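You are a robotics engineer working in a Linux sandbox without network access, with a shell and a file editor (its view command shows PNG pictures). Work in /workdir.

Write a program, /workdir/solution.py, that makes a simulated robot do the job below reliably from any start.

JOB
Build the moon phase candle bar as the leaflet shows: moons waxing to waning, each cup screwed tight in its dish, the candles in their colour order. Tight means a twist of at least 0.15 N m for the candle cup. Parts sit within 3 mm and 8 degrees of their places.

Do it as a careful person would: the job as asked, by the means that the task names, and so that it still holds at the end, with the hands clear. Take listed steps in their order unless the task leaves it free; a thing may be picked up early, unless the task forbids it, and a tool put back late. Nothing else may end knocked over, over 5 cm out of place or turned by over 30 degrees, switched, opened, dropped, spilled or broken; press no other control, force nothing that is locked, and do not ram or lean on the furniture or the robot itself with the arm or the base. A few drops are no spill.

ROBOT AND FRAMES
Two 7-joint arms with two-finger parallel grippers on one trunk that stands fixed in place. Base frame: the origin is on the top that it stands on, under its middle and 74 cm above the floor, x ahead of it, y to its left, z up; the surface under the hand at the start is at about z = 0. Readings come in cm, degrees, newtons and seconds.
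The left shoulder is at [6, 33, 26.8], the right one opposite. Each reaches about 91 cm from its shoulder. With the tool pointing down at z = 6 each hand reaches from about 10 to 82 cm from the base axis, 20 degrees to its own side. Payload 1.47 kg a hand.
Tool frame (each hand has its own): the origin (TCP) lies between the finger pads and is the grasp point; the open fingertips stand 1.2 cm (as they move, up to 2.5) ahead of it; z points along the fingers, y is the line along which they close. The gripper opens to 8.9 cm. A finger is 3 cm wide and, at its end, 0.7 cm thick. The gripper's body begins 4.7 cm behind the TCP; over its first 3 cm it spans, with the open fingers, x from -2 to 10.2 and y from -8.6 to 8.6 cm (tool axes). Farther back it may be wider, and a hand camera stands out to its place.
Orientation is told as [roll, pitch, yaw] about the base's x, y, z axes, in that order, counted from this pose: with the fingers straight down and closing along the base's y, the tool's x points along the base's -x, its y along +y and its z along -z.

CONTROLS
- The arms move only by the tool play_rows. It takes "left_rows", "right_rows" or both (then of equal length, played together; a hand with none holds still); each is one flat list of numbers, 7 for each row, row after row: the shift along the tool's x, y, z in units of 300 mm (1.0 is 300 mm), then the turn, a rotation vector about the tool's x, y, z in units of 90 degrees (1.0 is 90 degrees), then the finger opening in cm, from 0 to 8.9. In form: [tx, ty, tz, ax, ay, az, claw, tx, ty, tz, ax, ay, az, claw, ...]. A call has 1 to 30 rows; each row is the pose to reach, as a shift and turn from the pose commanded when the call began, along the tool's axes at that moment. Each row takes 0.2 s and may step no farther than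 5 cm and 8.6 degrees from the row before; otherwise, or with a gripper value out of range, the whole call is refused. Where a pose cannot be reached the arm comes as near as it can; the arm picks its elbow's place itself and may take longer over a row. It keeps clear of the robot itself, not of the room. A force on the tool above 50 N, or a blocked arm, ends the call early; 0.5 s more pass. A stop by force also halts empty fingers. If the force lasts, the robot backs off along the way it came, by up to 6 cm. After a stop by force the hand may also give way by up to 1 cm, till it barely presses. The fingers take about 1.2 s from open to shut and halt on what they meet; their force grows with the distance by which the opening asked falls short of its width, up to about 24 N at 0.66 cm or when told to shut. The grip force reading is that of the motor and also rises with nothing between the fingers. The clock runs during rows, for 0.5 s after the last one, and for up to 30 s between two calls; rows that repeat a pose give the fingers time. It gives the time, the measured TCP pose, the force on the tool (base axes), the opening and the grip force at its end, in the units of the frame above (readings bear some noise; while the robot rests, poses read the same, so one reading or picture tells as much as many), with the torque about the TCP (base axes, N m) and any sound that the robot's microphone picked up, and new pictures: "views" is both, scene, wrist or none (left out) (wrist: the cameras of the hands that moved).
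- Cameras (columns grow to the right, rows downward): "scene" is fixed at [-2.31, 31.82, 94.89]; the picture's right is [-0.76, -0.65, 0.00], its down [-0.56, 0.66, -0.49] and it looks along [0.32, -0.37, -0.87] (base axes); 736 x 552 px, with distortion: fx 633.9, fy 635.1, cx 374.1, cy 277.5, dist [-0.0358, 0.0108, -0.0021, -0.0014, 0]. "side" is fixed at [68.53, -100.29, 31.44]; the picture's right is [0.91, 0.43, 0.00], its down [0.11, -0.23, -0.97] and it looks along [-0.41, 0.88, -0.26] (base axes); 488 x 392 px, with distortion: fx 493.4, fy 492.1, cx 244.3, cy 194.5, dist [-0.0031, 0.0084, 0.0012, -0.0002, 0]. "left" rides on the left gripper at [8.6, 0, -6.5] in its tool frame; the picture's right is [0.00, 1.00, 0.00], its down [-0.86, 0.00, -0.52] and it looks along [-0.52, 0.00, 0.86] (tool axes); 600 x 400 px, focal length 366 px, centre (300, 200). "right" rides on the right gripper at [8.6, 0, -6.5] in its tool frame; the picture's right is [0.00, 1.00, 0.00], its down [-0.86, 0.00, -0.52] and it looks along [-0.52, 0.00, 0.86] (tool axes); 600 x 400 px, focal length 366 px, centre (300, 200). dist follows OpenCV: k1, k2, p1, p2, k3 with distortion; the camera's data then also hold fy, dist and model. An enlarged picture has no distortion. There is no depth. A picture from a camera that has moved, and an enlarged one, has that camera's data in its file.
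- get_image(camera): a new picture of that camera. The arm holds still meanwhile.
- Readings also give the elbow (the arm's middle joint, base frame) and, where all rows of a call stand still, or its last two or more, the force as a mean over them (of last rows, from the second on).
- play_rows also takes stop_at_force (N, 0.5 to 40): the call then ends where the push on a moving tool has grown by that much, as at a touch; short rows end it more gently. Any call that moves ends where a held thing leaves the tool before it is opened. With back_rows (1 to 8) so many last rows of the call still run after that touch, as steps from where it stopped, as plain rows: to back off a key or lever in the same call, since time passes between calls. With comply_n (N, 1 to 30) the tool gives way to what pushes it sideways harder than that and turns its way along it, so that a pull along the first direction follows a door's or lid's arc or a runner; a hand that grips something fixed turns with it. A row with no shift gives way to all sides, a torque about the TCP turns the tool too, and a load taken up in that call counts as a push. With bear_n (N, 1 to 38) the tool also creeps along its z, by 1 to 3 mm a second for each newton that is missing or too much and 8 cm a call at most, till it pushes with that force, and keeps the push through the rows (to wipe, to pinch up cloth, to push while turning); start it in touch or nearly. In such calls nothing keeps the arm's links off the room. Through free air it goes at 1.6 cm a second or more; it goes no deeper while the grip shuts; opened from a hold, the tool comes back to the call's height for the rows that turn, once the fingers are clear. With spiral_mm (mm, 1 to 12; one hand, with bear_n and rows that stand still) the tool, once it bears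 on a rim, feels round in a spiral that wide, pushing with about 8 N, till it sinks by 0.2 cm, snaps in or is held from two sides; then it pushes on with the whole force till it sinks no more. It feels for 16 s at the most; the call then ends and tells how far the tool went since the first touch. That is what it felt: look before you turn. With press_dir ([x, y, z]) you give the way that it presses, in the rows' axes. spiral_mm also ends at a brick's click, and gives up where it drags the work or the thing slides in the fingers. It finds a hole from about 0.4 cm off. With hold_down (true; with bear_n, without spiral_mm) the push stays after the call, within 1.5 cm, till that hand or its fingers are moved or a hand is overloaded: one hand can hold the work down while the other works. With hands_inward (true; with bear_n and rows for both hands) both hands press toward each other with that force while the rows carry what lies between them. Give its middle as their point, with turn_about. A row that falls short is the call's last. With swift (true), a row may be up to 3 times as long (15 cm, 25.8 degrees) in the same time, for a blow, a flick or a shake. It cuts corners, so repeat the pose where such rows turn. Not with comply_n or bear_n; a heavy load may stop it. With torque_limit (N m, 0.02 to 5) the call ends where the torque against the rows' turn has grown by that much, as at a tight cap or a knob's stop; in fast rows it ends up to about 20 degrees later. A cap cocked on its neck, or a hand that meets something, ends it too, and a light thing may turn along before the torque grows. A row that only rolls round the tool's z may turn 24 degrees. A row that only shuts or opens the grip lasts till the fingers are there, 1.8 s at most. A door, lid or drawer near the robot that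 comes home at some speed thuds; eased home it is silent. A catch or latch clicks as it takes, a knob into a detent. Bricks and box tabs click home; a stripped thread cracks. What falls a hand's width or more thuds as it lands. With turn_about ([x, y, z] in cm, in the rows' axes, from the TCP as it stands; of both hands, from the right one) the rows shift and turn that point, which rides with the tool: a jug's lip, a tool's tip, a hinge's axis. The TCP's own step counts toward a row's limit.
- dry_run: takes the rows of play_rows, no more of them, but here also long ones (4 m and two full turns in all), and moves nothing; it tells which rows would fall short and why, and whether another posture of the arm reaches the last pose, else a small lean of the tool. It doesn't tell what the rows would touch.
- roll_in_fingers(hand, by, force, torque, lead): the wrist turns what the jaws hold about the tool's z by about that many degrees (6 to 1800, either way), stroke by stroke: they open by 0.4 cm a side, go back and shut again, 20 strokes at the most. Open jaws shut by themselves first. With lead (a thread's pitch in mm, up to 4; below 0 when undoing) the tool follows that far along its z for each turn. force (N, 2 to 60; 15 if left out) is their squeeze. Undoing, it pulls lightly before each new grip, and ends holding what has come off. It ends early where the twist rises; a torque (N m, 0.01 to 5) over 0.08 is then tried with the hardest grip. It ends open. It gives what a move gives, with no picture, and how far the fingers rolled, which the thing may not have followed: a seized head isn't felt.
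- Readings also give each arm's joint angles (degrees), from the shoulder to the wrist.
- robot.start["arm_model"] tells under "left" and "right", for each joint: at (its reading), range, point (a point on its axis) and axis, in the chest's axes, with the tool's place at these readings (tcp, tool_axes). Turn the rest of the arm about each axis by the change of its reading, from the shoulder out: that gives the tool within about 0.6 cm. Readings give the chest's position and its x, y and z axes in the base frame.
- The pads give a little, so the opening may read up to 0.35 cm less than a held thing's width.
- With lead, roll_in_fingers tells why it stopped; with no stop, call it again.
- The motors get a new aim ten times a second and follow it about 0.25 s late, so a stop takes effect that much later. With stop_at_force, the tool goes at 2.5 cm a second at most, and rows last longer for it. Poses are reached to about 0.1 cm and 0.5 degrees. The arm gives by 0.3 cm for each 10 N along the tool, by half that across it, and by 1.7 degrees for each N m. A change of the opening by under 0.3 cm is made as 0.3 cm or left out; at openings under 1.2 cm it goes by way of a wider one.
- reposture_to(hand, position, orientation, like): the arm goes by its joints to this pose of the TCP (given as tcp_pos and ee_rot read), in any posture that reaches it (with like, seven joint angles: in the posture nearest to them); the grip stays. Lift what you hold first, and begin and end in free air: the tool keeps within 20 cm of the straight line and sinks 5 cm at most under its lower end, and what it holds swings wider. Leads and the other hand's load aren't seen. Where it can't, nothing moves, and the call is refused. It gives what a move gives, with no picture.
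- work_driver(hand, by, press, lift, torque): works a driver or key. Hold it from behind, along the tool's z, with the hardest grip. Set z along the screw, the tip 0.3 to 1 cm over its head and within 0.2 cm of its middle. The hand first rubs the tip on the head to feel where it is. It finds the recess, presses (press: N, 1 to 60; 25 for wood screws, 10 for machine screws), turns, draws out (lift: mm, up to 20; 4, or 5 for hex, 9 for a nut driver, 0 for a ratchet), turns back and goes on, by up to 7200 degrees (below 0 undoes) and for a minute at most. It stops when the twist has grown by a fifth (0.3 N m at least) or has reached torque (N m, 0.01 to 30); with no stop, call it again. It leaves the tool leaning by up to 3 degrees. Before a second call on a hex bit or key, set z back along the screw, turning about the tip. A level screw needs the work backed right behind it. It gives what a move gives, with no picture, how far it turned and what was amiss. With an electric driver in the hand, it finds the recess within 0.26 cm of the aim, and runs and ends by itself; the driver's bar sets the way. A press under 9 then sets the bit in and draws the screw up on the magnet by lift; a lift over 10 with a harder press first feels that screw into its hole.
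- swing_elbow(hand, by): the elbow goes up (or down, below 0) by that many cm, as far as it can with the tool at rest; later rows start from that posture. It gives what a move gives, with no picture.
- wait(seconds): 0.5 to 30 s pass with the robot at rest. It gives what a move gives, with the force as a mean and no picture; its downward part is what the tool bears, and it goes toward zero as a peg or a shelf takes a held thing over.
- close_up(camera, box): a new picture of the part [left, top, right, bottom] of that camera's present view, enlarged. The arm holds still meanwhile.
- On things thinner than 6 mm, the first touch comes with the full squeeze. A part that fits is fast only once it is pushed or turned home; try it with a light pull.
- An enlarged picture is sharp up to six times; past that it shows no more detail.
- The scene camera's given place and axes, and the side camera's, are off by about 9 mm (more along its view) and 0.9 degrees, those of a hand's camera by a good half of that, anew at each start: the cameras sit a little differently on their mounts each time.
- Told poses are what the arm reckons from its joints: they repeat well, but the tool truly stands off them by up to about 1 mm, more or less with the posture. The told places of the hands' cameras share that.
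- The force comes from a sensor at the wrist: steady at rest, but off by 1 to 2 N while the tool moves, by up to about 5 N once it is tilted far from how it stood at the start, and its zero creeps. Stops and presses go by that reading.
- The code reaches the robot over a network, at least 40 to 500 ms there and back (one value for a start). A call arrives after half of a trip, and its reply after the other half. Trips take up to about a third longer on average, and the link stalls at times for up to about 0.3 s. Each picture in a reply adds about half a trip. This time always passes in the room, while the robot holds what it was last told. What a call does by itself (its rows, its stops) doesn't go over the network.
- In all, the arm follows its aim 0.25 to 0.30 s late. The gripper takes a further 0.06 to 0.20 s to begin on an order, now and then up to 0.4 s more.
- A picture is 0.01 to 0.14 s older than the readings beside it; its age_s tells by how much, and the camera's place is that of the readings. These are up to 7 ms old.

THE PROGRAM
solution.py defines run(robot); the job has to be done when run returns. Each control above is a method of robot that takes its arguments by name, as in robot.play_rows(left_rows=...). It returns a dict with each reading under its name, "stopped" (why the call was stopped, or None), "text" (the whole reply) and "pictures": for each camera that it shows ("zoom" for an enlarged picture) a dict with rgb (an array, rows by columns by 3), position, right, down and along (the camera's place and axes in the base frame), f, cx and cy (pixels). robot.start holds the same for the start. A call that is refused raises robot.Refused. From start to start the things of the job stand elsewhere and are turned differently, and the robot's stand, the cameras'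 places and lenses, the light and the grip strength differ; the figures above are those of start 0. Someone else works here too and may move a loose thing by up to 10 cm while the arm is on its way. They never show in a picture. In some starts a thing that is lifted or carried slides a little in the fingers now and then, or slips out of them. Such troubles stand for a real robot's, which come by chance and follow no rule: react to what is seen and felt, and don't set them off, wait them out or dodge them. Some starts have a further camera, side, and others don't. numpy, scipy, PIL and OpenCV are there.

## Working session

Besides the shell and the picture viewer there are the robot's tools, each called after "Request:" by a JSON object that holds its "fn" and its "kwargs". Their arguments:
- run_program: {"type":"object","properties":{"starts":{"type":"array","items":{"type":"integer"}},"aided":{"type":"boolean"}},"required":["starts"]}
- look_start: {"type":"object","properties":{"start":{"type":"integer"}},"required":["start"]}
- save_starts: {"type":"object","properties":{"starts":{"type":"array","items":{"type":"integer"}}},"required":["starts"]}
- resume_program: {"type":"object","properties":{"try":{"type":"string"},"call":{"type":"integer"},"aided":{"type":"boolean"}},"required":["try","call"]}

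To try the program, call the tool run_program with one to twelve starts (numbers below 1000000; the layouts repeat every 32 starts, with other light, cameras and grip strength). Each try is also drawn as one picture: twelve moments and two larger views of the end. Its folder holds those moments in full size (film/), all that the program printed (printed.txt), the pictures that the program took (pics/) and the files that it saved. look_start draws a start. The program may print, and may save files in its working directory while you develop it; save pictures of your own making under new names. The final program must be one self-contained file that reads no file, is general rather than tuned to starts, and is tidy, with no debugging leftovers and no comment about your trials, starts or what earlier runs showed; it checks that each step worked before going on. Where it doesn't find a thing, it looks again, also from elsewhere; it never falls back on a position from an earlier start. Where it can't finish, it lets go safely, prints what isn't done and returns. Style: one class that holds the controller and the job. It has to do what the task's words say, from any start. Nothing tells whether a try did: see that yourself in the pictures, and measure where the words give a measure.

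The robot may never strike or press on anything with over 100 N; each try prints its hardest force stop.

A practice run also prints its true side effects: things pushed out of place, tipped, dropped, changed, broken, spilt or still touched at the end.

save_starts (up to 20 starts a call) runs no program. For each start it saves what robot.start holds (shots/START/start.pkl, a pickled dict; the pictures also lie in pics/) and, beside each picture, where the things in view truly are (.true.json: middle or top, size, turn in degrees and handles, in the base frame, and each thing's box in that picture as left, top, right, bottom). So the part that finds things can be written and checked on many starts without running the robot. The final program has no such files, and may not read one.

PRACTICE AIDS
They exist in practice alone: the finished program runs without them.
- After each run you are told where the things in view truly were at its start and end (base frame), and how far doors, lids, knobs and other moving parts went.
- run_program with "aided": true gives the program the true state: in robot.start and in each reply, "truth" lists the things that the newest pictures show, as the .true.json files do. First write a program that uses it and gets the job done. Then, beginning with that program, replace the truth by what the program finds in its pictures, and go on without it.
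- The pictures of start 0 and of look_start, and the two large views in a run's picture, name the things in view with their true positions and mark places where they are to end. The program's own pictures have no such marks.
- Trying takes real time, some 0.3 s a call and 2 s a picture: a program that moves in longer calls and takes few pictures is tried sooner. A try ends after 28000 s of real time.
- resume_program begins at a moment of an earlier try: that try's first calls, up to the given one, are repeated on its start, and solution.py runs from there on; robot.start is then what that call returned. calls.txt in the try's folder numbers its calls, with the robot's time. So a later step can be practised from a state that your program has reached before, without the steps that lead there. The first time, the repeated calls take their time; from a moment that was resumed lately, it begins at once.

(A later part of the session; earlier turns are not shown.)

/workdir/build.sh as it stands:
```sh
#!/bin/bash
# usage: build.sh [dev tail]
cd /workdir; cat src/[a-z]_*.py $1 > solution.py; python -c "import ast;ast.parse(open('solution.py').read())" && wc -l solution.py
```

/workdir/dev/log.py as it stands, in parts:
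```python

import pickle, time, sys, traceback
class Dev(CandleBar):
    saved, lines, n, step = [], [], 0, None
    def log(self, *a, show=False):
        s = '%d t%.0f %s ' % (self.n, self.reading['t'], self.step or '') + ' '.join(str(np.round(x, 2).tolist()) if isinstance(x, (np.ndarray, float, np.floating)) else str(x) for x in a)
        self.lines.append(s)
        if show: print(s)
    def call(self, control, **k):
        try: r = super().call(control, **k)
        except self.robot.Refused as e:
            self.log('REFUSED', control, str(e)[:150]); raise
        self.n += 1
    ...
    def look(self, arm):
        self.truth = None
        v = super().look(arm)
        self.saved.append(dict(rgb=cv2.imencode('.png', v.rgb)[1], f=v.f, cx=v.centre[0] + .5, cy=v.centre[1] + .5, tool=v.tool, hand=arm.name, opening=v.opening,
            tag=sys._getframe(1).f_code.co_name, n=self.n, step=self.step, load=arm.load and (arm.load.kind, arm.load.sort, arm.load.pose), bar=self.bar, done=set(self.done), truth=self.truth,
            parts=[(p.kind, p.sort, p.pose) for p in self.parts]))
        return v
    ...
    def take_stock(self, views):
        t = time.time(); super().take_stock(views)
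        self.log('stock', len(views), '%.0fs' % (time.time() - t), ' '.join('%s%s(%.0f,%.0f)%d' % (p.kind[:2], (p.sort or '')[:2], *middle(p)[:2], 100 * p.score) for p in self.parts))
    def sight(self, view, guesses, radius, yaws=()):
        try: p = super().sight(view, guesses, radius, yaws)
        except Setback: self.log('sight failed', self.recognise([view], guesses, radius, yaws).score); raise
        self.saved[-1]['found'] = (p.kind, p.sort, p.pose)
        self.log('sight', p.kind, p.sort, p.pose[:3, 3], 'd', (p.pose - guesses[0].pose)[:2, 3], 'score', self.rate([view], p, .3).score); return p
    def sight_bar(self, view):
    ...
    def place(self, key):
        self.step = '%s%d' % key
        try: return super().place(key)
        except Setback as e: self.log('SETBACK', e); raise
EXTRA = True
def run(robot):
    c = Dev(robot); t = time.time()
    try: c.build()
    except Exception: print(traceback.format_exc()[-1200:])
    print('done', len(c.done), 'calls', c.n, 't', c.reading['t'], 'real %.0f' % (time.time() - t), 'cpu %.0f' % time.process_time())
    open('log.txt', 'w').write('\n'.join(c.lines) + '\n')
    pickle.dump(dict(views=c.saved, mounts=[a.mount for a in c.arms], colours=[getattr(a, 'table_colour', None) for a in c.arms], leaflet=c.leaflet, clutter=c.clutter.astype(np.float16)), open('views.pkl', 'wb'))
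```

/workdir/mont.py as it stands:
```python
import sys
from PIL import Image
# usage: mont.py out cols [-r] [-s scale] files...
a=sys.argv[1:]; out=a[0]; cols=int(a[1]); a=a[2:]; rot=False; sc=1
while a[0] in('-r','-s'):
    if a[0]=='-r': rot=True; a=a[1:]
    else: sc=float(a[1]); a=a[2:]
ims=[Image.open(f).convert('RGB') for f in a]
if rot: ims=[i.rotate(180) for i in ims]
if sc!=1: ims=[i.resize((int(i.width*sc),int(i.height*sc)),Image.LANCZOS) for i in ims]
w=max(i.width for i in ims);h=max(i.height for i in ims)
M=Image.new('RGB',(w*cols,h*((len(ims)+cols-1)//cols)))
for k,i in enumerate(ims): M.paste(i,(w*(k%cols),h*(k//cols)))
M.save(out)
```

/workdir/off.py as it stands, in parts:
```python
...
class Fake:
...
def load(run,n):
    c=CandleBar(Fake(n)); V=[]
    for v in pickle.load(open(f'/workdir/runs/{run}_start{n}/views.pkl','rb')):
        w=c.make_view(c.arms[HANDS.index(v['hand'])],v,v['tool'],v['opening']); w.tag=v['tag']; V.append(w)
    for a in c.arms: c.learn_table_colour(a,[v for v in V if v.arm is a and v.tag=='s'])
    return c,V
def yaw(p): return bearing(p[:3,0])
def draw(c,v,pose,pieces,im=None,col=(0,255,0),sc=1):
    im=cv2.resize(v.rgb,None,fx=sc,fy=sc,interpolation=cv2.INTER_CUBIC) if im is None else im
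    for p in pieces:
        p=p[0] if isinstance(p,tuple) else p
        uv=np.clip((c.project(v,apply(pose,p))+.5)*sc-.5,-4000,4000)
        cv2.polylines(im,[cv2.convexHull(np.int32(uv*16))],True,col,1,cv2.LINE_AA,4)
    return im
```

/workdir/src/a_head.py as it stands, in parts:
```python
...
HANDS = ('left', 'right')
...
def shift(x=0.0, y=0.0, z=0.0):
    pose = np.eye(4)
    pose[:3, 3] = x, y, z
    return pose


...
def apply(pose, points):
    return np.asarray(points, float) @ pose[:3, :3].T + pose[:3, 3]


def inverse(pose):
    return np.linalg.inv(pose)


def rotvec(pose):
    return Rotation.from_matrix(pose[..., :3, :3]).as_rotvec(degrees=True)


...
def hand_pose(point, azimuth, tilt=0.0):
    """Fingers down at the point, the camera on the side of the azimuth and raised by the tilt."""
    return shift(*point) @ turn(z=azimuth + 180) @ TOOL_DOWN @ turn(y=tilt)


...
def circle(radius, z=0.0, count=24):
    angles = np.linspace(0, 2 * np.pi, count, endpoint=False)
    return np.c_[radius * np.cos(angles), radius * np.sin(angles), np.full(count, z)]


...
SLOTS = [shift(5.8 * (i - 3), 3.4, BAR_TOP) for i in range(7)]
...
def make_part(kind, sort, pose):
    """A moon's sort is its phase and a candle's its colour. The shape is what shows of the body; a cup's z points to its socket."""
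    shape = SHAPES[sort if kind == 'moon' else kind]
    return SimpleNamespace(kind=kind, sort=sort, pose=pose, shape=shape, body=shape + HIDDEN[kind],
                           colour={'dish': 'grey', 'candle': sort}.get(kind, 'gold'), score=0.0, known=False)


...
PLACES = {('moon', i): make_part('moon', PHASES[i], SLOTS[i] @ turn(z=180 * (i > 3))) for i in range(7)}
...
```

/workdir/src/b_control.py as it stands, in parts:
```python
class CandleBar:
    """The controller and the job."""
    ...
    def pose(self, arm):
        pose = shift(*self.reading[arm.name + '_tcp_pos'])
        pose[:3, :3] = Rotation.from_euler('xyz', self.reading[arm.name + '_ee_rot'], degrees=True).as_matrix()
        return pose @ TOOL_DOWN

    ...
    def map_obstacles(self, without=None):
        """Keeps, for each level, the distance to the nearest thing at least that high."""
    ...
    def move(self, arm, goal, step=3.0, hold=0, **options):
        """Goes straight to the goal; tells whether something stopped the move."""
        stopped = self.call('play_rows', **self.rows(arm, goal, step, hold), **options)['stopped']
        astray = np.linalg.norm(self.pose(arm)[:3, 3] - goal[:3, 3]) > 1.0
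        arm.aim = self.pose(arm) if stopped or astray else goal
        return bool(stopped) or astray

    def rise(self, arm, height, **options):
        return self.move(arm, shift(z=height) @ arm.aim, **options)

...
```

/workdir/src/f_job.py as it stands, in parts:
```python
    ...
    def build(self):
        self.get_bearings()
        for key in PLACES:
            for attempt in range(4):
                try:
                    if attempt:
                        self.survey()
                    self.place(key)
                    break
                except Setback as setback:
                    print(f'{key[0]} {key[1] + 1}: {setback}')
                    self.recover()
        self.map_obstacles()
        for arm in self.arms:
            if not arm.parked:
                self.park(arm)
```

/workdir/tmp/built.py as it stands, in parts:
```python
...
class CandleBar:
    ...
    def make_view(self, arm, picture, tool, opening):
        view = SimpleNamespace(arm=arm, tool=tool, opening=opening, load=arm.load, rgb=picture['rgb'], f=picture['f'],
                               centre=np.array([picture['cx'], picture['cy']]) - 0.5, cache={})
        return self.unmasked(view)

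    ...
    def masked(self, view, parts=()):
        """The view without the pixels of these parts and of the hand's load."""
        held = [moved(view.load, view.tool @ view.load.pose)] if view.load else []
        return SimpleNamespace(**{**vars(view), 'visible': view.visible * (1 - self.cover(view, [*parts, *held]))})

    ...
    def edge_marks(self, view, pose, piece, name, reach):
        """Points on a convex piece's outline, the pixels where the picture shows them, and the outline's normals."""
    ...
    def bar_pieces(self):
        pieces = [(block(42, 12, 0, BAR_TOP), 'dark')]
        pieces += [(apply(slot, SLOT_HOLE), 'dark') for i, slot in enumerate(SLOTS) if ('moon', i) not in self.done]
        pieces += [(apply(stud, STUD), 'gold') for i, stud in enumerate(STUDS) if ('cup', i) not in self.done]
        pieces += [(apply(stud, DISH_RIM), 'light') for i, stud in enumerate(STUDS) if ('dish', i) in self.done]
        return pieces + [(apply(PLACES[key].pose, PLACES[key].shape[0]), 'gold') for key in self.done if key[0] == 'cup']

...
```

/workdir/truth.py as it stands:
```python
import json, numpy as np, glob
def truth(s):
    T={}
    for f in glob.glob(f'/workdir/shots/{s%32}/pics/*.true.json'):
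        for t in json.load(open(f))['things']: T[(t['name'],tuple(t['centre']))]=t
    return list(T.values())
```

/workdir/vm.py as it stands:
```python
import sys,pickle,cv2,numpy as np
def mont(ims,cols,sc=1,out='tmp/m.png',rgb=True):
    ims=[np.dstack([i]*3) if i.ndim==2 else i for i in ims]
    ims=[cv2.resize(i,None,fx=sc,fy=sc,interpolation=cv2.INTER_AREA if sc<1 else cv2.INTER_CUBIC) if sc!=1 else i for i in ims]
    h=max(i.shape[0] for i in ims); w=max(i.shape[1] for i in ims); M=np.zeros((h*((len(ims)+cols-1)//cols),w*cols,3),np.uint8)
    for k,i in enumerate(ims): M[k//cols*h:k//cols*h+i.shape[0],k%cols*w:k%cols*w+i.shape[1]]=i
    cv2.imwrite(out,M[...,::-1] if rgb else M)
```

```bash
cd /workdir; cut -c1-330 runs/021_start0/log.txt | head -32; cat runs/021_start0/calls.txt | cut -c1-100 | sed -n 70,90p
```

```text
42 t67  calibrated right 8 agree 0.79 [26.68, -11.48] -87.96
43 t72  vias 1
60 t96  calibrated left 8 agree 0.72 [26.75, -11.47] -88.13
60 t96  stock 28 9s cagr(40,-19)74 caye(40,-14)67 care(40,-24)73 cabl(40,-8)79 mofu(39,11)82 mocr(38,-34)80 moha(40,0)78 mocr(39,5)78 mogi(38,-41)78 mogi(39,16)71 moha(38,-46)70 cu(31,-40)63 cu(23,-47)61 cu(48,0)61 cu(3,10)53 di(12,-21)86 di(46,-44)79 di(32,-60)78 di(39,29)70
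62 t110 moon0 sight moon crescent [39.27, 5.16, 2.0] d [-0.08, -0.05] score 0.81
62 t110 moon0 take left moon crescent cost 1.73 tilt 0.0 q [41, 2, 0, 131, 0, 47, -45]
65 t115 moon0 sight moon crescent [39.31, 5.32, 2.0] d [0.04, 0.16] score 0.81
69 t124 moon0 held w 0.8
72 t126 moon0 bar d [-0.06, -0.24] -0.87
74 t132 moon0 stopped play_rows stopped in row 6 (left hand): the force on the tool changed by as much [29.54, 5.02, 7.39] F [0.5, 0.2, 0.6] w 0.8
74 t132 moon0 lower 0.91 F [0.5, 0.2, 0.6]
77 t136 moon0 stopped play_rows stopped in row 6 (left hand): the force on the tool changed by as much [29.57, 5.09, 7.37] F [0.1, -0.3, 0.3] w 0.8
77 t136 moon0 lower 0.89 F [0.1, -0.3, 0.3]
80 t140 moon0 stopped play_rows stopped in row 6 (left hand): the force on the tool changed by as much [29.53, 5.08, 7.4] F [-0.1, -0.6, 0.6] w 0.8
80 t140 moon0 lower 0.92 F [-0.1, -0.6, 0.6]
83 t143 moon0 stopped play_rows stopped in row 4 (left hand): the force on the tool changed by as much [29.39, 5.07, 7.52] F [0.8, -0.2, 0.3] w 0.8
83 t143 moon0 lower 1.04 F [0.8, -0.2, 0.3]
86 t147 moon0 stopped play_rows stopped in row 5 (left hand): the force on the tool changed by as much [29.45, 4.96, 7.46] F [0.3, 0.1, 0.1] w 0.8
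86 t147 moon0 lower 0.98 F [0.3, 0.1, 0.1]
89 t151 moon0 stopped play_rows stopped in row 5 (left hand): the force on the tool changed by as much [29.68, 5.0, 7.5] F [-0.3, -0.3, 0.1] w 0.8
89 t151 moon0 lower 1.02 F [-0.3, -0.3, 0.1]
92 t155 moon0 stopped play_rows stopped in row 5 (left hand): the force on the tool changed by as much [29.66, 5.16, 7.46] F [0.1, -0.3, 0.3] w 0.8
92 t155 moon0 lower 0.98 F [0.1, -0.3, 0.3]
95 t159 moon0 stopped play_rows stopped in row 6 (left hand): the force on the tool changed by as much [29.5, 5.16, 7.46] F [0.3, -0.9, 0.2] w 0.8
95 t159 moon0 lower 0.98 F [0.3, -0.9, 0.2]
98 t162 moon0 stopped play_rows stopped in row 4 (left hand): the force on the tool changed by as much [29.33, 5.27, 7.58] F [0.1, 0.0, -0.1] w 0.8
98 t162 moon0 lower 1.1 F [0.1, 0.0, -0.1]
101 t166 moon0 stopped play_rows stopped in row 4 (left hand): the force on the tool changed by as much [29.32, 5.0, 7.57] F [0.9, -0.2, 0.1] w 0.8
101 t166 moon0 lower 1.09 F [0.9, -0.2, 0.1]
104 t169 moon0 stopped play_rows stopped in row 5 (left hand): the force on the tool changed by as much [29.42, 4.91, 7.51] F [0.8, 0.0, 0.3] w 0.8
104 t169 moon0 lower 1.03 F [0.8, 0.0, 0.3]
107 t173 moon0 stopped play_rows stopped in row 5 (left hand): the force on the tool changed by as much [29.46, 4.88, 7.52] F [0.2, 0.3, 0.3] w 0.8
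70 124.3 s get_image
71 125.9 s reposture_to
72 126.2 s get_image
73 129.5 s play_rows
74 131.5 s play_rows
75 132.5 s play_rows
76 133.7 s play_rows
77 135.6 s play_rows
78 136.6 s play_rows
79 137.6 s play_rows
80 139.7 s play_rows
81 140.7 s play_rows
82 141.7 s play_rows
83 143.3 s play_rows
84 144.4 s play_rows
85 145.4 s play_rows
86 147.2 s play_rows
87 148.1 s play_rows
88 149.1 s play_rows
89 150.9 s play_rows
90 151.9 s play_rows
```

```bash
cd /workdir; cat >> off.py <<'E'
def load2(run,n,tags=None):
    D=pickle.load(open(f'/workdir/runs/{run}_start{n}/views.pkl','rb')); c=CandleBar(Fake(n if n%32<22 else 0)); V=[]
    for a,m,col in zip(c.arms,D['mounts'],D['colours']): a.mount,a.table_colour=m,col
    c.leaflet=D['leaflet']; c.clutter=D['clutter'].astype(np.float32)
    for v in D['views']:
        if tags and v['tag'] not in tags: continue
        v=dict(v,rgb=cv2.imdecode(v['rgb'],1)); w=c.make_view(c.arms[HANDS.index(v['hand'])],v,v['tool'],v['opening'])
        w.load=v['load'] and make_part(*v['load'])
        for k in ('tag','n','step','bar','done','truth','parts'): setattr(w,k,v[k])
        w.found=v.get('found'); V.append(w)
    return c,V
def marks(c,v,pose,pieces,reach,im,sc):
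    for p,name in pieces:
        pts,px,nm,sh=c.edge_marks(v,pose,p,name,reach)
        for u,s in zip(px,sh): cv2.circle(im,tuple(int(x) for x in (u+.5)*sc),1,(255,255,0) if s else (255,0,0),-1)
    return im
E
cat > tmp/b.py <<'E'
exec(open('/workdir/off.py').read())
c,V=load2('021',0,('fit','take','peer'))
print([(v.tag,v.n) for v in V])
v=V[-1]; ims=[]
for B in (v.bar,v.found):
    im=draw(c,v,B,c.bar_pieces(),sc=1.5); im=marks(c,c.masked(v),B,c.bar_pieces(),8 if B is v.bar else 2,im,1.5)
    draw(c,v,v.tool@v.load.pose,[v.load.shape[0],np.vstack(v.load.shape[1:])],im,(0,255,255),1.5); ims.append(im)
for v in V[:2]:
    p=make_part(*v.found); ims.append(draw(c,v,p.pose,[p.shape[0],np.vstack(p.shape[1:])],sc=1.5))
mont(ims,2)
E
python tmp/b.py
```

```text
[('peer', 62), ('take', 65), ('take', 70), ('fit', 72)]
```

View /workdir/tmp/m.png

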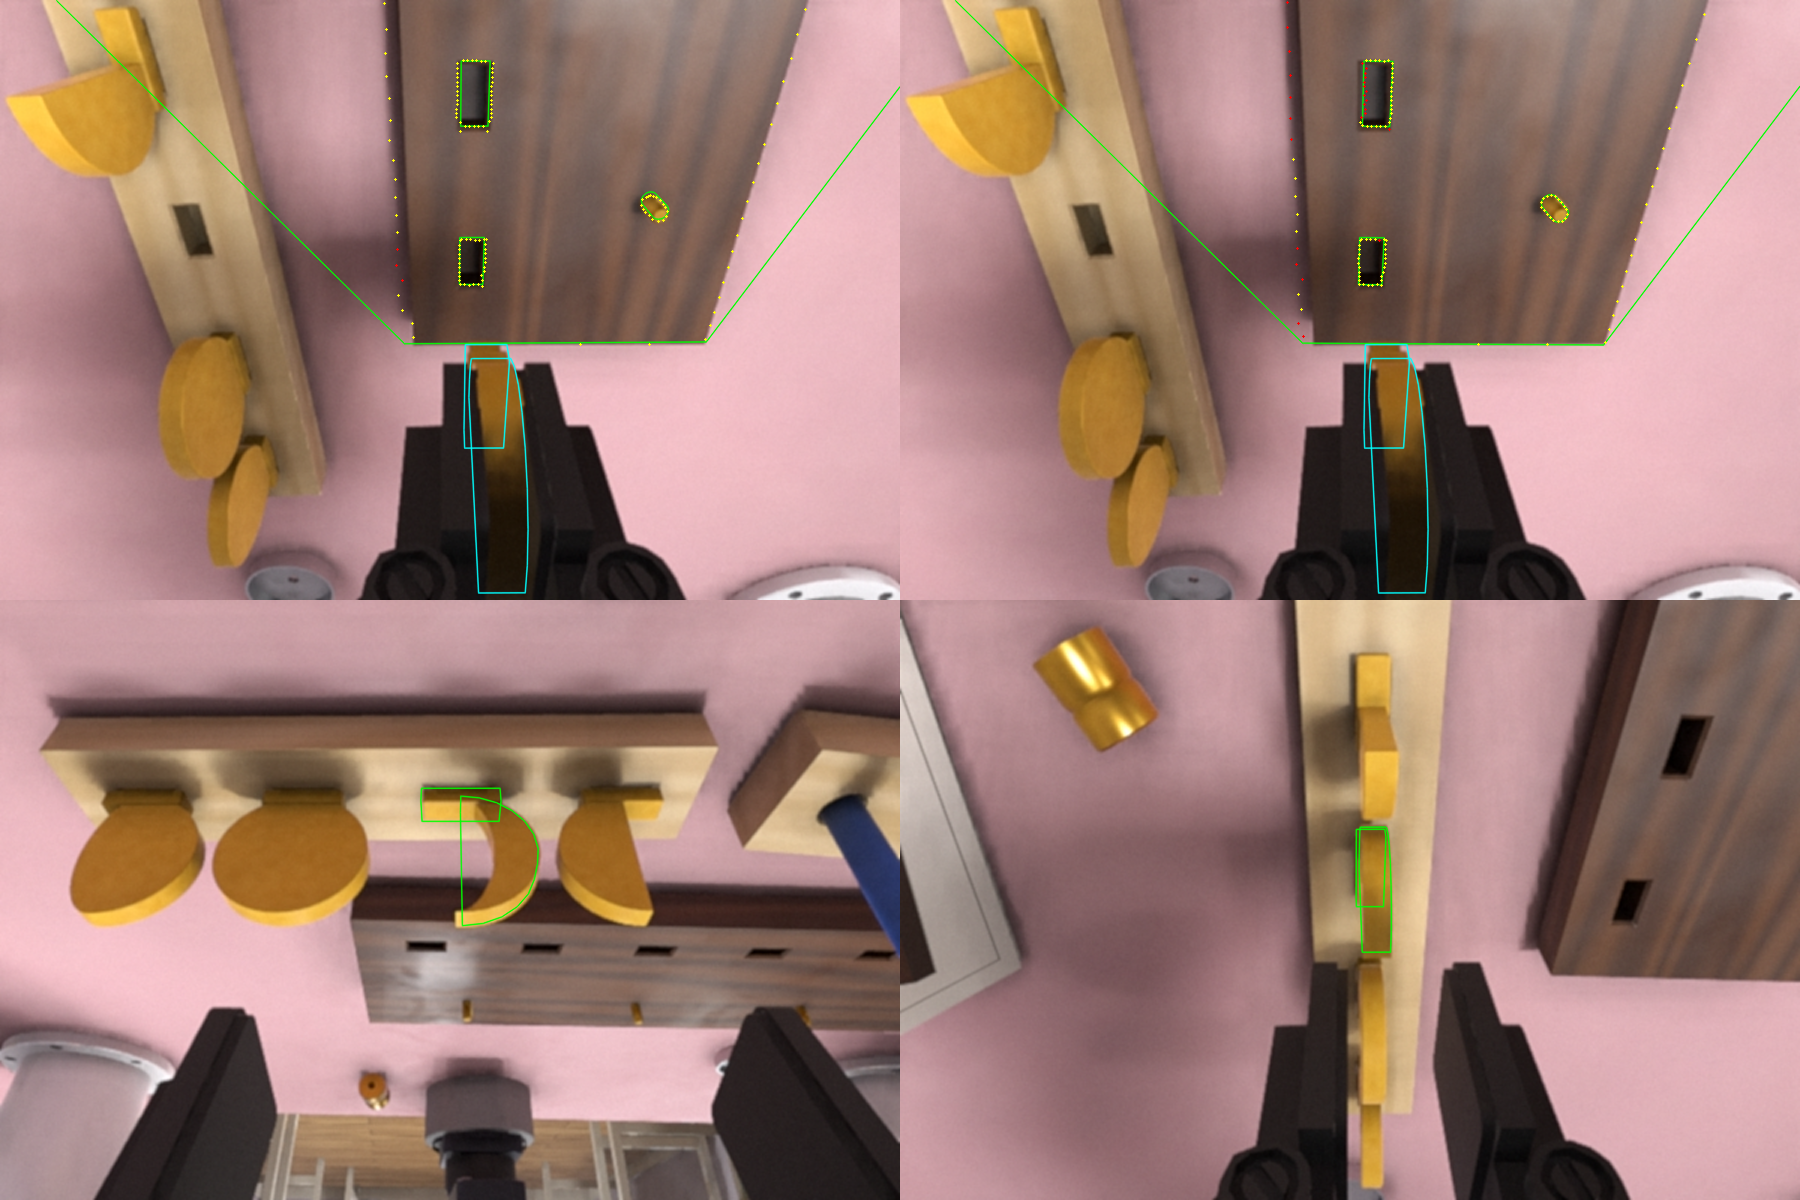

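```bash
cd /workdir; for r in 004 005 006 007 008 009; do echo == $r; grep -v "^ \|^$" runs/${r}_start0/printed.txt | cut -c1-190 | tail -7; done; grep -n "stop_at_force\|spiral\|comply" runs/00[4-9]_start0/solution.py runs/01[0-3]_start0/solution.py | cut -c1-220 | tail -22
```

```text
== 004
== 005
3 [27.96, -9.98, 20.02] [0.0, -0.3, 89.8] 5.2 0.0
4 [27.96, -9.97, 19.98] [0.1, 0.4, 90.3] 2.4 0.1
5 [27.97, -9.97, 19.99] [0.1, 0.4, 90.3] 0.0 19.2
{'stopped': None, 'text': 'right hand would fall short: row 3, 4, 5 (row 3: joint 2, 7 at its end (1 is at the shoulder); short by 5.0 cm and 0.0 degrees; another posture of the arm reaches 
{'stopped': None, 'text': 'every row is in reach', 'every row is in reach': '', 'pictures': {}}
{'stopped': None, 'text': 'every row is in reach', 'every row is in reach': '', 'pictures': {}}
{'stopped': None, 'text': 'right hand would fall short: row 1, 2, 3 (row 1: joint 2, 7 at its end (1 is at the shoulder); short by 2.4 cm and 69.0 degrees; another posture of the arm reaches
== 006
0 [44.96, -50.06, 20.03] [0.0, -0.1, 24.8] 8.87 0.1 [84.6, -89.3, -62.6, 121.7, -74.1, 112.6, -175.2]
1 [44.96, -50.03, 20.08] [0.1, -0.1, 25.3] 2.4 0.2 [85.0, -89.9, -62.3, 121.6, -74.5, 113.2, -175.5]
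2 [44.91, -49.84, 20.09] [0.2, 0.1, 28.7] 8.87 0.1 [105.6, -115.6, -41.9, 120.7, -92.4, 143.0, -175.1]
3 [44.91, -49.83, 20.09] [0.2, 0.1, 28.9] 5.2 0.1 [105.5, -115.5, -41.9, 120.7, -92.4, 143.0, -175.3]
4 [44.91, -49.83, 20.08] [0.2, 0.1, 28.9] 2.4 0.1 [105.5, -115.6, -41.9, 120.7, -92.4, 143.0, -175.3]
5 [44.91, -49.84, 20.08] [0.2, 0.1, 28.9] 0.0 19.6 [105.5, -115.6, -41.9, 120.7, -92.4, 143.0, -175.3]
== 007
left [27.23, -9.68, 16.06] [-0.1, 0.0, -110.1] [9.0, 10.3, 56.5, 121.4, -10.6, 53.4, 141.3] [13.32, 27.4, 55.11]  
left [27.17, -13.33, 16.01] [-0.1, 0.1, 110.0] [-0.3, 35.3, 76.5, 112.1, -38.6, 64.3, 22.4] [24.0, 28.02, 50.01]  
left [26.48, -20.5, 27.92] [-0.1, -0.1, 90.1] [19.0, 39.9, 74.8, 81.7, -38.3, 86.9, 2.1] [23.1, 21.79, 48.4]  
left [32.86, -5.14, 28.0] [0.2, -0.2, -134.8] [-19.8, -7.9, 71.0, 111.0, 8.0, 71.6, 93.7] [5.51, 27.5, 56.11]  
left [24.58, -12.14, 16.0] [-0.1, -0.1, 19.6] [-3.4, 31.4, 79.7, 117.2, -35.7, 61.7, -67.1] [22.31, 28.81, 51.28]  
left [22.44, -11.55, 15.98] [-0.4, 20.0, 179.7] [-35.3, -9.0, 110.8, 127.7, -15.7, 45.6, 86.6] [3.61, 25.31, 55.49]  
left [30.03, 45.07, 34.7] [0.6, -0.1, 179.9] [-92.3, 90.4, 148.7, 123.0, -47.7, 135.7, 49.3] [7.62, 62.41, 31.11]  
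== 008
mv t 47.5 [29.58  5.    6.8 ] err [ 0.   -0.01  0.3 ] [ 0.2   0.01 -0.02] F [-2.1, 2.3, 7.8] T [0.12, 0.11, 0.03] w 0.8 24.2  
mv t 49.3 [29.58  5.01  6.8 ] err [ 0.  -0.   0.1] [ 0.1  -0.1  -0.02] F [-0.8, 1.2, 3.2] T [0.03, 0.08, 0.02] w 0.8 23.4  
mv t 50.7 [29.57  5.04  6.9 ] err [-0.01  0.03  0.  ] [ 0.   -0.1  -0.02] F [0.0, 0.2, -0.2] T [0.0, 0.04, 0.0] w 0.8 24.1  
mv t 52.1 [29.59  5.04  7.1 ] err [ 0.01  0.03 -0.  ] [ 0.   -0.1  -0.02] F [0.0, 0.2, 0.1] T [-0.01, 0.04, 0.0] w 0.8 24.0  
mv t 53.5 [29.58  5.02  6.83] err [0.   0.01 0.13] [ 0.1  -0.1  -0.02] F [-0.7, 0.7, 2.9] T [0.08, 0.08, 0.01] w 0.8 23.4  
mv t 54.8 [29.58  5.02  6.68] err [ 0.    0.01 -0.02] [ 0.1  -0.1  -0.02] F [0.2, 0.0, 0.2] T [-0.01, 0.03, 0.01] w 3.04 0.2  
mv t 56.2 [29.57  5.05 14.73] err [-0.01  0.04  0.03] [ 0.   -0.1  -0.02] F [0.1, 0.2, -0.1] T [-0.04, 0.02, -0.01] w 3.04 0.0  
== 009
tilted t 50.7 [37.99 31.46  3.95] err [-0.01 -0.02  1.03] [0.8 0.  0.2] F [-1.5, -1.2, 3.6] T [0.42, -0.05, 0.15] w 4.52 0.1 stopped in row 1 (left hand): the force on the tool changed by as
shut t 52.8 [38.04 31.54  3.98] err [0.05 0.08 0.03] [-0.3   0.08 -0.16] F [-1.5, -2.0, 4.7] T [0.41, -0.03, 0.19] w 2.28 23.1  
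rep t 57.9 [38.03 28.28 11.04] err [ 0.03 -0.05  0.01] [-0.2  0.  -0.3] F [0.6, 0.1, -0.8] T [-0.06, 0.06, 0.08] w 2.28 23.2  
stand t 60.1 [38.06 28.3   5.63] err [ 0.06 -0.03  3.  ] [ 0.  -0.  -0.1] F [0.9, 0.1, -0.5] T [-0.08, 0.08, 0.11] w 2.28 23.3 stopped in row 1 (left hand): the force on the tool changed by 
wait t 61.4 [38.06 28.3   5.63] err [0. 0. 0.] [0. 0. 0.] F [0.8, -0.3, -1.0] T [-0.02, 0.07, 0.08] w 2.28 23.2  ['stops so far: 1, the hardest at 50 N']
rep t 68.6 [38.05 29.98 11.94] err [ 0.05 -0.02 -0.06] [-0.2  0.1 -0.1] F [0.2, 0.0, 0.0] T [-0.01, 0.03, 0.01] w 4.49 0.1  ['stops so far: 1, the hardest at 50 N']
rep t 70.2 [32.98 29.99 11.98] err [-0.02 -0.01 -0.02] [-0.2  0.  -0.1] F [0.3, -0.1, 0.1] T [0.01, 0.06, -0.01] w 4.49 0.0  ['stops so far: 1, the hardest at 50 N']
runs/009_start0/solution.py:72:    x.move(h, d + 3.2*UP, tag=''); x.move(h, d + 2.0*UP, stop_at_force=3, tag='table'); z0 = x.pose(h)[0][2]
runs/009_start0/solution.py:76:    x.move(h, s + (z0 - .3)*UP, stop_at_force=3, tag='dish'); x.wait(h)
runs/009_start0/solution.py:82:    x.rep(h, c + 14*UP, down(a)); x.move(h, c + 3.3*UP, tag=''); x.move(h, c + 2.5*UP, stop_at_force=2, tag='lay'); x.move(h, claw=4.5, tag='')
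runs/009_start0/solution.py:87:    x.rep(h, p + 8*UP, R); x.img(h, 'a7'); x.move(h, p + 1*UP, tag=''); x.move(h, p, stop_at_force=3, tag='tilted'); x.move(h, claw=1.6, tag='shut')
runs/009_start0/solution.py:90:    x.rep(h, p2 + 8*UP, R2); x.move(h, p2 + .6*UP, tag=''); x.move(h, p2 - .4*UP, stop_at_force=2, tag='stand'); x.wait(h); x.img(h, 'a9')
runs/010_start0/solution.py:74:    x.move(h, d + 2.0*UP, stop_at_force=3, tag='table'); z0 = x.pose(h)[0][2]
runs/010_start0/solution.py:78:    x.move(h, s + (z0 - .3)*UP, stop_at_force=3, tag='dish'); x.wait(h)
runs/010_start0/solution.py:84:    x.rep(h, c + 14*UP, down(a)); x.move(h, c + 3.3*UP, tag=''); x.move(h, c + 2.5*UP, stop_at_force=2, tag='lay'); x.move(h, claw=4.5, tag='')
runs/010_start0/solution.py:89:    x.rep(h, p + 8*UP, R); x.move(h, p + 1*UP, tag=''); x.move(h, p, stop_at_force=3, tag='tilted'); p = x.aim[h][0]; x.move(h, claw=1.6, tag='shut')
runs/010_start0/solution.py:92:    x.rep(h, p2 + 8*UP, R2); x.move(h, p2 + .6*UP, tag=''); x.move(h, p2 - .4*UP, stop_at_force=2, tag='stand'); x.wait(h); x.img(h, 'a9')
runs/011_start0/solution.py:77:    x.move(h, s + 2.0*UP, stop_at_force=3, tag='dish'); x.wait(h)
runs/012_start0/solution.py:74:    x.move(h, s + 4.0*UP, stop_at_force=3, tag='cup')
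runs/012_start0/solution.py:75:    x.move(h, hold=4, bear_n=5, spiral_mm=3, tag='spiral')
runs/013_start0/solution.py:76:    x.by(h, [0, 0, 3], stop_at_force=5, tag='lift'); x.by(h, [0, 0, 10], tag=''); x.img(h, 'a5'); x.zoom(h, [240,120,390,220], 'a5z')
runs/013_start0/solution.py:79:        r = x.by(h, [0,0,-.25], stop_at_force=8, hold=2, tag='in')
```

```bash
cd /workdir; cut -c1-170 runs/008_start0/printed.txt | tail -20 | head -14; sed -n '/def run/,$p' runs/008_start0/solution.py | tail -18 | cut -c1-220
```

```text
mv t 27.5 [39.42  4.15  7.82] err [-0.02 -0.    0.02] [ 0.1   0.01 -0.1 ] F [0.0, 0.0, -0.2] T [0.0, 0.0, 0.01] w 0.8 24.1  
mv t 28.8 [39.42  4.13 15.82] err [-0.02 -0.02  0.02] [ 0.2   0.02 -0.1 ] F [0.1, -0.2, -0.2] T [0.03, 0.02, 0.01] w 0.8 23.7  
mv t 30.9 [29.54  5.06 14.2 ] err [-0.04  0.05  0.  ] [-0.09 -0.2  -0.02] F [0.1, 0.0, -0.1] T [0.01, 0.03, 0.0] w 0.8 24.0  
mv t 33.3 [29.58  5.04  8.46] err [ 0.    0.03 -0.04] [ 0.   -0.1  -0.02] F [-0.1, -0.1, 0.0] T [0.02, -0.01, 0.0] w 0.8 24.0  
mv t 35.0 [29.56  5.06  8.29] err [-0.02  0.05 -0.01] [ 0.   -0.1  -0.02] F [0.0, 0.0, 0.1] T [-0.02, -0.01, 0.0] w 0.8 23.3  
mv t 36.5 [29.58  5.07  8.11] err [0.   0.06 0.01] [ 0.   -0.1  -0.02] F [0.1, 0.0, 0.1] T [0.0, 0.01, 0.0] w 0.8 23.3  
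mv t 37.8 [29.57  5.06  7.89] err [-0.01  0.05 -0.01] [ 0.   -0.1  -0.02] F [-0.1, -0.1, 0.1] T [0.01, -0.01, 0.01] w 0.8 23.7  
mv t 39.2 [29.58  5.04  7.69] err [ 0.    0.03 -0.01] [ 0.   -0.1  -0.02] F [-0.6, 0.1, 0.8] T [0.01, 0.02, 0.02] w 0.8 23.2  
mv t 40.6 [29.56  5.05  7.49] err [-0.02  0.04 -0.01] [ 0.1  -0.1  -0.02] F [0.4, -0.2, -0.6] T [0.0, 0.06, 0.01] w 0.8 23.5  
mv t 42.0 [29.58  5.04  7.32] err [0.   0.03 0.02] [ 0.   -0.1  -0.02] F [0.0, 0.1, 0.0] T [-0.02, 0.0, 0.0] w 0.8 23.6  
mv t 43.4 [29.56  5.04  7.11] err [-0.02  0.03  0.01] [ 0.   -0.1  -0.02] F [0.0, 0.0, 0.1] T [-0.01, 0.01, 0.01] w 0.8 23.9  
mv t 44.8 [29.56  5.05  6.93] err [-0.02  0.04  0.03] [ 0.   -0.1  -0.02] F [0.2, -0.1, 0.0] T [0.0, 0.03, 0.01] w 0.8 23.7  
mv t 46.1 [29.57  5.02  6.8 ] err [-0.01  0.01  0.1 ] [ 0.1  -0.1  -0.02] F [-0.6, 0.7, 2.8] T [0.04, 0.06, 0.01] w 0.8 23.5  
mv t 47.5 [29.58  5.    6.8 ] err [ 0.   -0.01  0.3 ] [ 0.2   0.01 -0.02] F [-2.1, 2.3, 7.8] T [0.12, 0.11, 0.03] w 0.8 24.2  
    x.by(h, [0.1, 0, 0]); x.wait(h); x.by(h, [-0.1, 0, 0]); x.wait(h)
    x.move(h, claw=3)
    x.img(h, 'a0')
    x.move(h, g + 6.6*UP); x.wait(h); x.img(h, 'a1')
    x.move(h, claw=0); x.wait(h); x.img(h, 'a2')
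    for i in range(3): x.by(h, [0, 0, .4], hold=2)
    x.by(h, [0, 0, 8]); x.img(h, 'a3'); x.zoom(h, [200, 200, 400, 333], 'a4')
    s = onbar(-17.4 + 1.0, 3.4); R = down(BY)
    x.move(h, s + 12*UP, R); x.img(h, 'a5')
    x.zoom('side', [220, 120, 320, 200], 'a6'); x.zoom('scene', [290, 280, 400, 363], 'a7')
    x.move(h, s + 6.3*UP, R); x.img(h, 'a8')
    for i in range(10):
        x.by(h, [0, 0, -.2], hold=2)
        if x.last[h+'_ft_force'][2] > 25: break
    x.img(h, 'a9')
    for i in range(3): x.by(h, [0, 0, .2], hold=2)
    x.by(h, [0, 0, -.4], hold=2)
    x.move(h, claw=3); x.by(h, [0, 0, 8]); x.img(h, 'b0')
```

```bash
cd /workdir; cat > tmp/b.py <<'E'
exec(open('/workdir/off.py').read())
c,V=load2('021',0,('fit','take','peer'))
for v in V:
    T=v.truth if isinstance(v.truth,list) else v.truth['things']
    for t in T:
        if 'crescent' in t['name'] or 'bar' in t['name']: print(v.n,t['name'],t['centre'],t['yaw'],t['tilt'],t['foot_top_z'], v.load and apply(v.tool@v.load.pose,[.55,0,2.1]),v.load and yaw(v.tool@v.load.pose))
print(v.tool, c.arms[0].mount, apply(v.found@SLOTS[0],[0,0,0]), apply(v.bar@SLOTS[0],[0,0,0]))
E
python tmp/b.py; tail -4 runs/021_start0/log.txt | cut -c1-200; python mont.py tmp/m.png 2 runs/021_start0/film/*end* 2>/dev/null; ls runs/021_start0/film
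```

```text
62 candle bar [26.5, -11.5, 1.7] -88.0 0 [0.0, 3.4] None None
62 crescent moon [39.4, 4.6, 4.1] -85.0 0 [0.9, 7.3] None None
62 crescent moon [38.5, -33.6, 4.1] -90.0 0 [0.9, 7.3] None None
65 candle bar [26.5, -11.5, 1.7] -88.0 0 [0.0, 3.4] None None
65 crescent moon [39.4, 4.6, 4.1] -85.0 0 [0.9, 7.3] None None
65 crescent moon [38.5, -33.6, 4.1] -90.0 0 [0.9, 7.3] None None
70 candle bar [26.5, -11.5, 1.7] -88.0 0 [0.0, 3.4] [39.36  4.64 11.17] -85.80000000000001
70 crescent moon [39.4, 4.6, 11.1] -86.0 0 [7.9, 14.3] [39.36  4.64 11.17] -85.80000000000001
70 crescent moon [38.5, -33.6, 4.1] -90.0 0 [0.9, 7.3] [39.36  4.64 11.17] -85.80000000000001
72 candle bar [26.5, -11.5, 1.7] -88.0 0 [0.0, 3.4] [29.45  5.47 11.3 ] -88.00000000000001
72 crescent moon [29.5, 5.5, 11.3] -88.0 0 [8.1, 14.5] [29.45  5.47 11.3 ] -88.00000000000001
72 crescent moon [38.5, -33.6, 4.1] -90.0 0 [0.9, 7.3] [29.45  5.47 11.3 ] -88.00000000000001
[[ 0.03 -1.   -0.   29.47]
 [-1.   -0.03 -0.    5.02]
 [ 0.    0.   -1.   13.48]
 [ 0.    0.    0.    1.  ]] [[-0.   -0.85 -0.52  8.18]
 [ 1.   -0.    0.   -0.89]
 [-0.   -0.52  0.85 -6.47]
 [ 0.    0.    0.    1.  ]] [29.47  6.03  2.2 ] [29.46  6.03  2.2 ]
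107 t173 moon0 lower 1.04 F [0.2, 0.3, 0.3]
110 t177 moon0 stopped play_rows stopped in row 5 (left hand): the force on the tool changed by as much [29.6, 4.88, 7.51] F [0.1, 0.5, 0.2] w 0.8
110 t177 moon0 lower 1.03 F [0.1, 0.5, 0.2]
111 t178 moon0 SETBACK the moon does not go into its place
00_0s.png
01_13s.png
02_27s.png
03_52s.png
04_67s.png
05_78s.png
06_89s.png
07_110s.png
08_124s.png
09_147s.png
10_164s.png
11_178s.png
```

```bash
cd /workdir; python - <<'E'
s=open('dev/log.py').read()
s=s.replace("    saved, lines, n, step = [], [], 0, None\n","""    saved, lines, n, step, states = [], [], 0, None, {}
    def snapshot(self):
        d = {k: v for k, v in vars(self).items() if k not in ('robot', 'levels', 'truth')}
        d['reading'] = {k: v for k, v in self.reading.items() if k not in ('pictures', 'truth')}
        self.states[self.n] = zlib.compress(pickle.dumps(d))
    def fit(self, arm, key):
        self.snapshot(); self.log('SNAP fit'); return super().fit(arm, key)
    def survey(self):
        self.snapshot(); self.log('SNAP survey'); return super().survey()
""").replace("import pickle, time, sys, traceback","import pickle, time, sys, traceback, zlib, base64")
s=s.replace("        self.step = '%s%d' % key\n","        self.step = '%s%d' % key; self.snapshot(); self.log('SNAP real %.0f' % (time.time() - T0))\n")
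s=s.replace("EXTRA = True","EXTRA = True\nSTATE = None\nT0 = time.time()\ndef job(c): c.build()")
s=s.replace("""    c = Dev(robot); t = time.time()
    try: c.build()""","""    t = time.time()
    if STATE:
        c = Dev.__new__(Dev); vars(c).update(pickle.loads(zlib.decompress(base64.b64decode(STATE)))); c.robot = robot
        if 'left_tcp_pos' in robot.start: c.reading = robot.start
        c.map_obstacles(); c.get_bearings = lambda: None
    else: c = Dev(robot)
    try: job(c)""").replace("pickle.dump(dict(views=c.saved,","pickle.dump(dict(states=c.states, views=c.saved,").replace("[-1200:]","[-700:]")
open('dev/log.py','w').write(s)
s=open('src/f_job.py').read()
s=s.replace("        for key in PLACES:\n            for attempt","        for key in [key for key in PLACES if key not in self.done]:\n            for attempt")
open('src/f_job.py','w').write(s)
E
cat > res.py <<'E'
# usage: res.py run start call [job file]
import sys,pickle,base64,subprocess
D=pickle.load(open(f'/workdir/runs/{sys.argv[1]}_start{sys.argv[2]}/views.pkl','rb'))
s=open('/workdir/dev/log.py').read()+'\nSTATE = %r\n'%base64.b64encode(D['states'][int(sys.argv[3])]).decode()
if len(sys.argv)>4: s+=open(sys.argv[4]).read()
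open('/workdir/tmp/tail.py','w').write(s); subprocess.run(['/workdir/build.sh','tmp/tail.py'])
E
cat > tmp/b.py <<'E'
exec(open('/workdir/off.py').read())
import zlib
c,V=load2('021',0,('fit',)); v=V[-1]; a=c.arms[0]; a.load=v.load; a.aim=v.tool; a.claw=0; c.arms[1].parked=True; c.bar=v.bar
c.parts=[make_part(*p) for p in v.parts]; c.n=71
d={k:x for k,x in vars(c).items() if k not in ('robot','levels')}; d['reading']={k:x for k,x in c.reading.items() if k!='pictures'}
D=pickle.load(open('runs/021_start0/views.pkl','rb')); D['states']={71:zlib.compress(pickle.dumps(d))}; pickle.dump(D,open('runs/021_start0/views.pkl','wb'))
E
python tmp/b.py; cat > dev/j1.py <<'E'
def job(c):
    a = c.arms[0]; base = hand_pose([29.565, 5.045, 6.48], -88)
    def rep(tag):
        p = c.pose(a); c.log(tag, p[:3, 3] - base[:3, 3], rotvec(inverse(base) @ p), 'F', np.array(c.reading['left_ft_force']), 'real %.0f' % (time.time() - T0), show=True)
    for mode in ('comply', 'again'):
        for off in ((-.1, 0), (.15, 0), (0, .16), (-.12, -.12)):
            seat = shift(*off) @ base
            c.move(a, shift(z=1.5) @ seat, 0.5)
            if mode == 'comply':
                c.move(a, shift(z=-0.3) @ seat, 0.15, stop_at_force=8, comply_n=1.5); rep('%s %s' % (mode, off))
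            else:
                for k in range(3):
                    g = a.aim.copy() if k else seat.copy(); g[2, 3] = base[2, 3] - 0.3
                    c.move(a, g, 0.15, stop_at_force=6); rep('%s %s' % (mode, off))
                    if c.pose(a)[2, 3] < 6.8: break
            c.rise(a, 8.2 - a.aim[2, 3], step=0.5)
    c.look(a)
E
python res.py 021 0 71 dev/j1.py
```

```text
1279 solution.py
```

Request:
{"fn": "resume_program", "kwargs": {"try": "021_start0", "call": 71}}

```text
start 0: the program ran to its end; ended at 178 s after 33 calls; force stops 0; side effects: mb moon0 is still touched; picture: runs/022_start0/film.png
truly, at the start (base frame, cm): candle bar middle [26.5, -11.5, 1.7], turned -88.0 degrees; crescent moon middle [39.4, 4.6, 4.1], turned -85.0 degrees; half moon middle [38.5, -46.5, 4.1], turned 90.0 degrees; gibbous moon middle [38.5, 15.8, 4.1], turned -85.0 degrees; full moon middle [38.9, 10.7, 4.1], turned -85.0 degrees; gibbous moon middle [38.5, -40.6, 4.1], turned -90.0 degrees; half moon middle [39.8, 0.1, 4.1], turned 95.0 degrees; crescent moon middle [38.5, -33.6, 4.1], turned -90.0 degrees; drip dish middle [38.8, 28.7, 0.6], turned -113.0 degrees; drip dish middle [11.7, -20.6, 0.6], turned -16.0 degrees; drip dish middle [46.4, -43.7, 0.6], turned 52.0 degrees; drip dish middle [32.5, -60.0, 0.6], turned 168.0 degrees; chime candle middle [39.8, -18.8, 5.6], turned -92.0 degrees; chime candle middle [40.0, -13.6, 5.6], turned -92.0 degrees; chime candle middle [39.5, -24.0, 5.6], turned -92.0 degrees; chime candle middle [40.2, -8.4, 5.6], turned -92.0 degrees
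truly, at the end (base frame, cm): candle bar middle [26.5, -11.5, 1.7], turned -88.0 degrees; crescent moon middle [29.4, 5.4, 6.0], turned -88.0 degrees; half moon middle [38.5, -46.5, 4.1], turned 90.0 degrees; gibbous moon middle [38.5, 15.8, 4.1], turned -85.0 degrees; full moon middle [38.9, 10.7, 4.1], turned -85.0 degrees; gibbous moon middle [38.5, -40.6, 4.1], turned -90.0 degrees; half moon middle [39.8, 0.1, 4.1], turned 95.0 degrees; crescent moon middle [38.5, -33.6, 4.1], turned -90.0 degrees; drip dish middle [38.8, 28.7, 0.6], turned -113.0 degrees; drip dish middle [11.7, -20.6, 0.6], turned -16.0 degrees; drip dish middle [46.4, -43.7, 0.6], turned 52.0 degrees; drip dish middle [32.5, -60.0, 0.6], turned 168.0 degrees; chime candle middle [39.8, -18.8, 5.6], turned -92.0 degrees; chime candle middle [40.0, -13.6, 5.6], turned -92.0 degrees; chime candle middle [39.5, -24.0, 5.6], turned -92.0 degrees; chime candle middle [40.2, -8.4, 5.6], turned -92.0 degrees
73 t132  comply (-0.1, 0) [-0.05, 0.0, 0.0] [0.5, -0.0, -0.0] F [0.1, 0.0, 0.7] real 272
76 t137  comply (0.15, 0) [0.14, -0.06, 0.96] [-0.3, -0.1, -0.0] F [-0.3, 0.2, 0.6] real 287
79 t143  comply (0, 0.16) [0.0, 0.0, 0.03] [-0.2, 0.0, -0.0] F [0.4, -1.0, 1.1] real 303
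82 t147  comply (-0.12, -0.12) [-0.11, -0.13, 1.01] [-0.3, -0.1, -0.0] F [0.1, 0.3, 0.4] real 318
85 t152  again (-0.1, 0) [-0.04, -0.0, 0.9] [-0.2, -0.1, -0.0] F [0.4, 0.4, 0.5] real 331
86 t153  again (-0.1, 0) [-0.04, -0.0, 0.89] [-0.2, -0.1, -0.0] F [0.3, 0.6, 0.6] real 336
87 t154  again (-0.1, 0) [-0.03, -0.0, 0.89] [-0.2, -0.1, -0.0] F [0.1, 0.4, 0.6] real 340
90 t159  again (0.15, 0) [0.04, -0.01, 0.94] [0.4, -0.0, -0.0] F [-0.3, 0.2, 0.3] real 351
91 t160  again (0.15, 0) [0.05, -0.05, 0.95] [0.5, -0.0, -0.0] F [0.1, 0.1, 0.6] real 356
92 t162  again (0.15, 0) [0.04, -0.04, 0.93] [0.4, -0.0, -0.0] F [-0.3, 0.5, 0.9] real 362
95 t166  again (0, 0.16) [0.12, 0.12, 0.97] [-0.2, 0.0, -0.0] F [0.1, -0.3, 0.4] real 373
96 t168  again (0, 0.16) [0.09, 0.11, 0.95] [-0.2, 0.0, -0.0] F [0.0, -0.2, 0.9] real 378
97 t169  again (0, 0.16) [0.07, 0.11, 0.94] [-0.2, 0.0, -0.0] F [0.3, -0.4, 0.7] real 383
100 t174  again (-0.12, -0.12) [-0.12, -0.05, 0.96] [0.1, 0.3, -0.0] F [0.5, 0.2, 0.7] real 396
101 t175  again (-0.12, -0.12) [-0.12, -0.05, 0.95] [0.1, 0.3, -0.0] F [0.3, 0.4, 0.8] real 400
102 t177  again (-0.12, -0.12) [-0.12, -0.04, 0.95] [0.1, 0.3, -0.0] F [0.1, 0.4, 0.7] real 404
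done 0 calls 104 t 177.8 real 158 cpu 1
```

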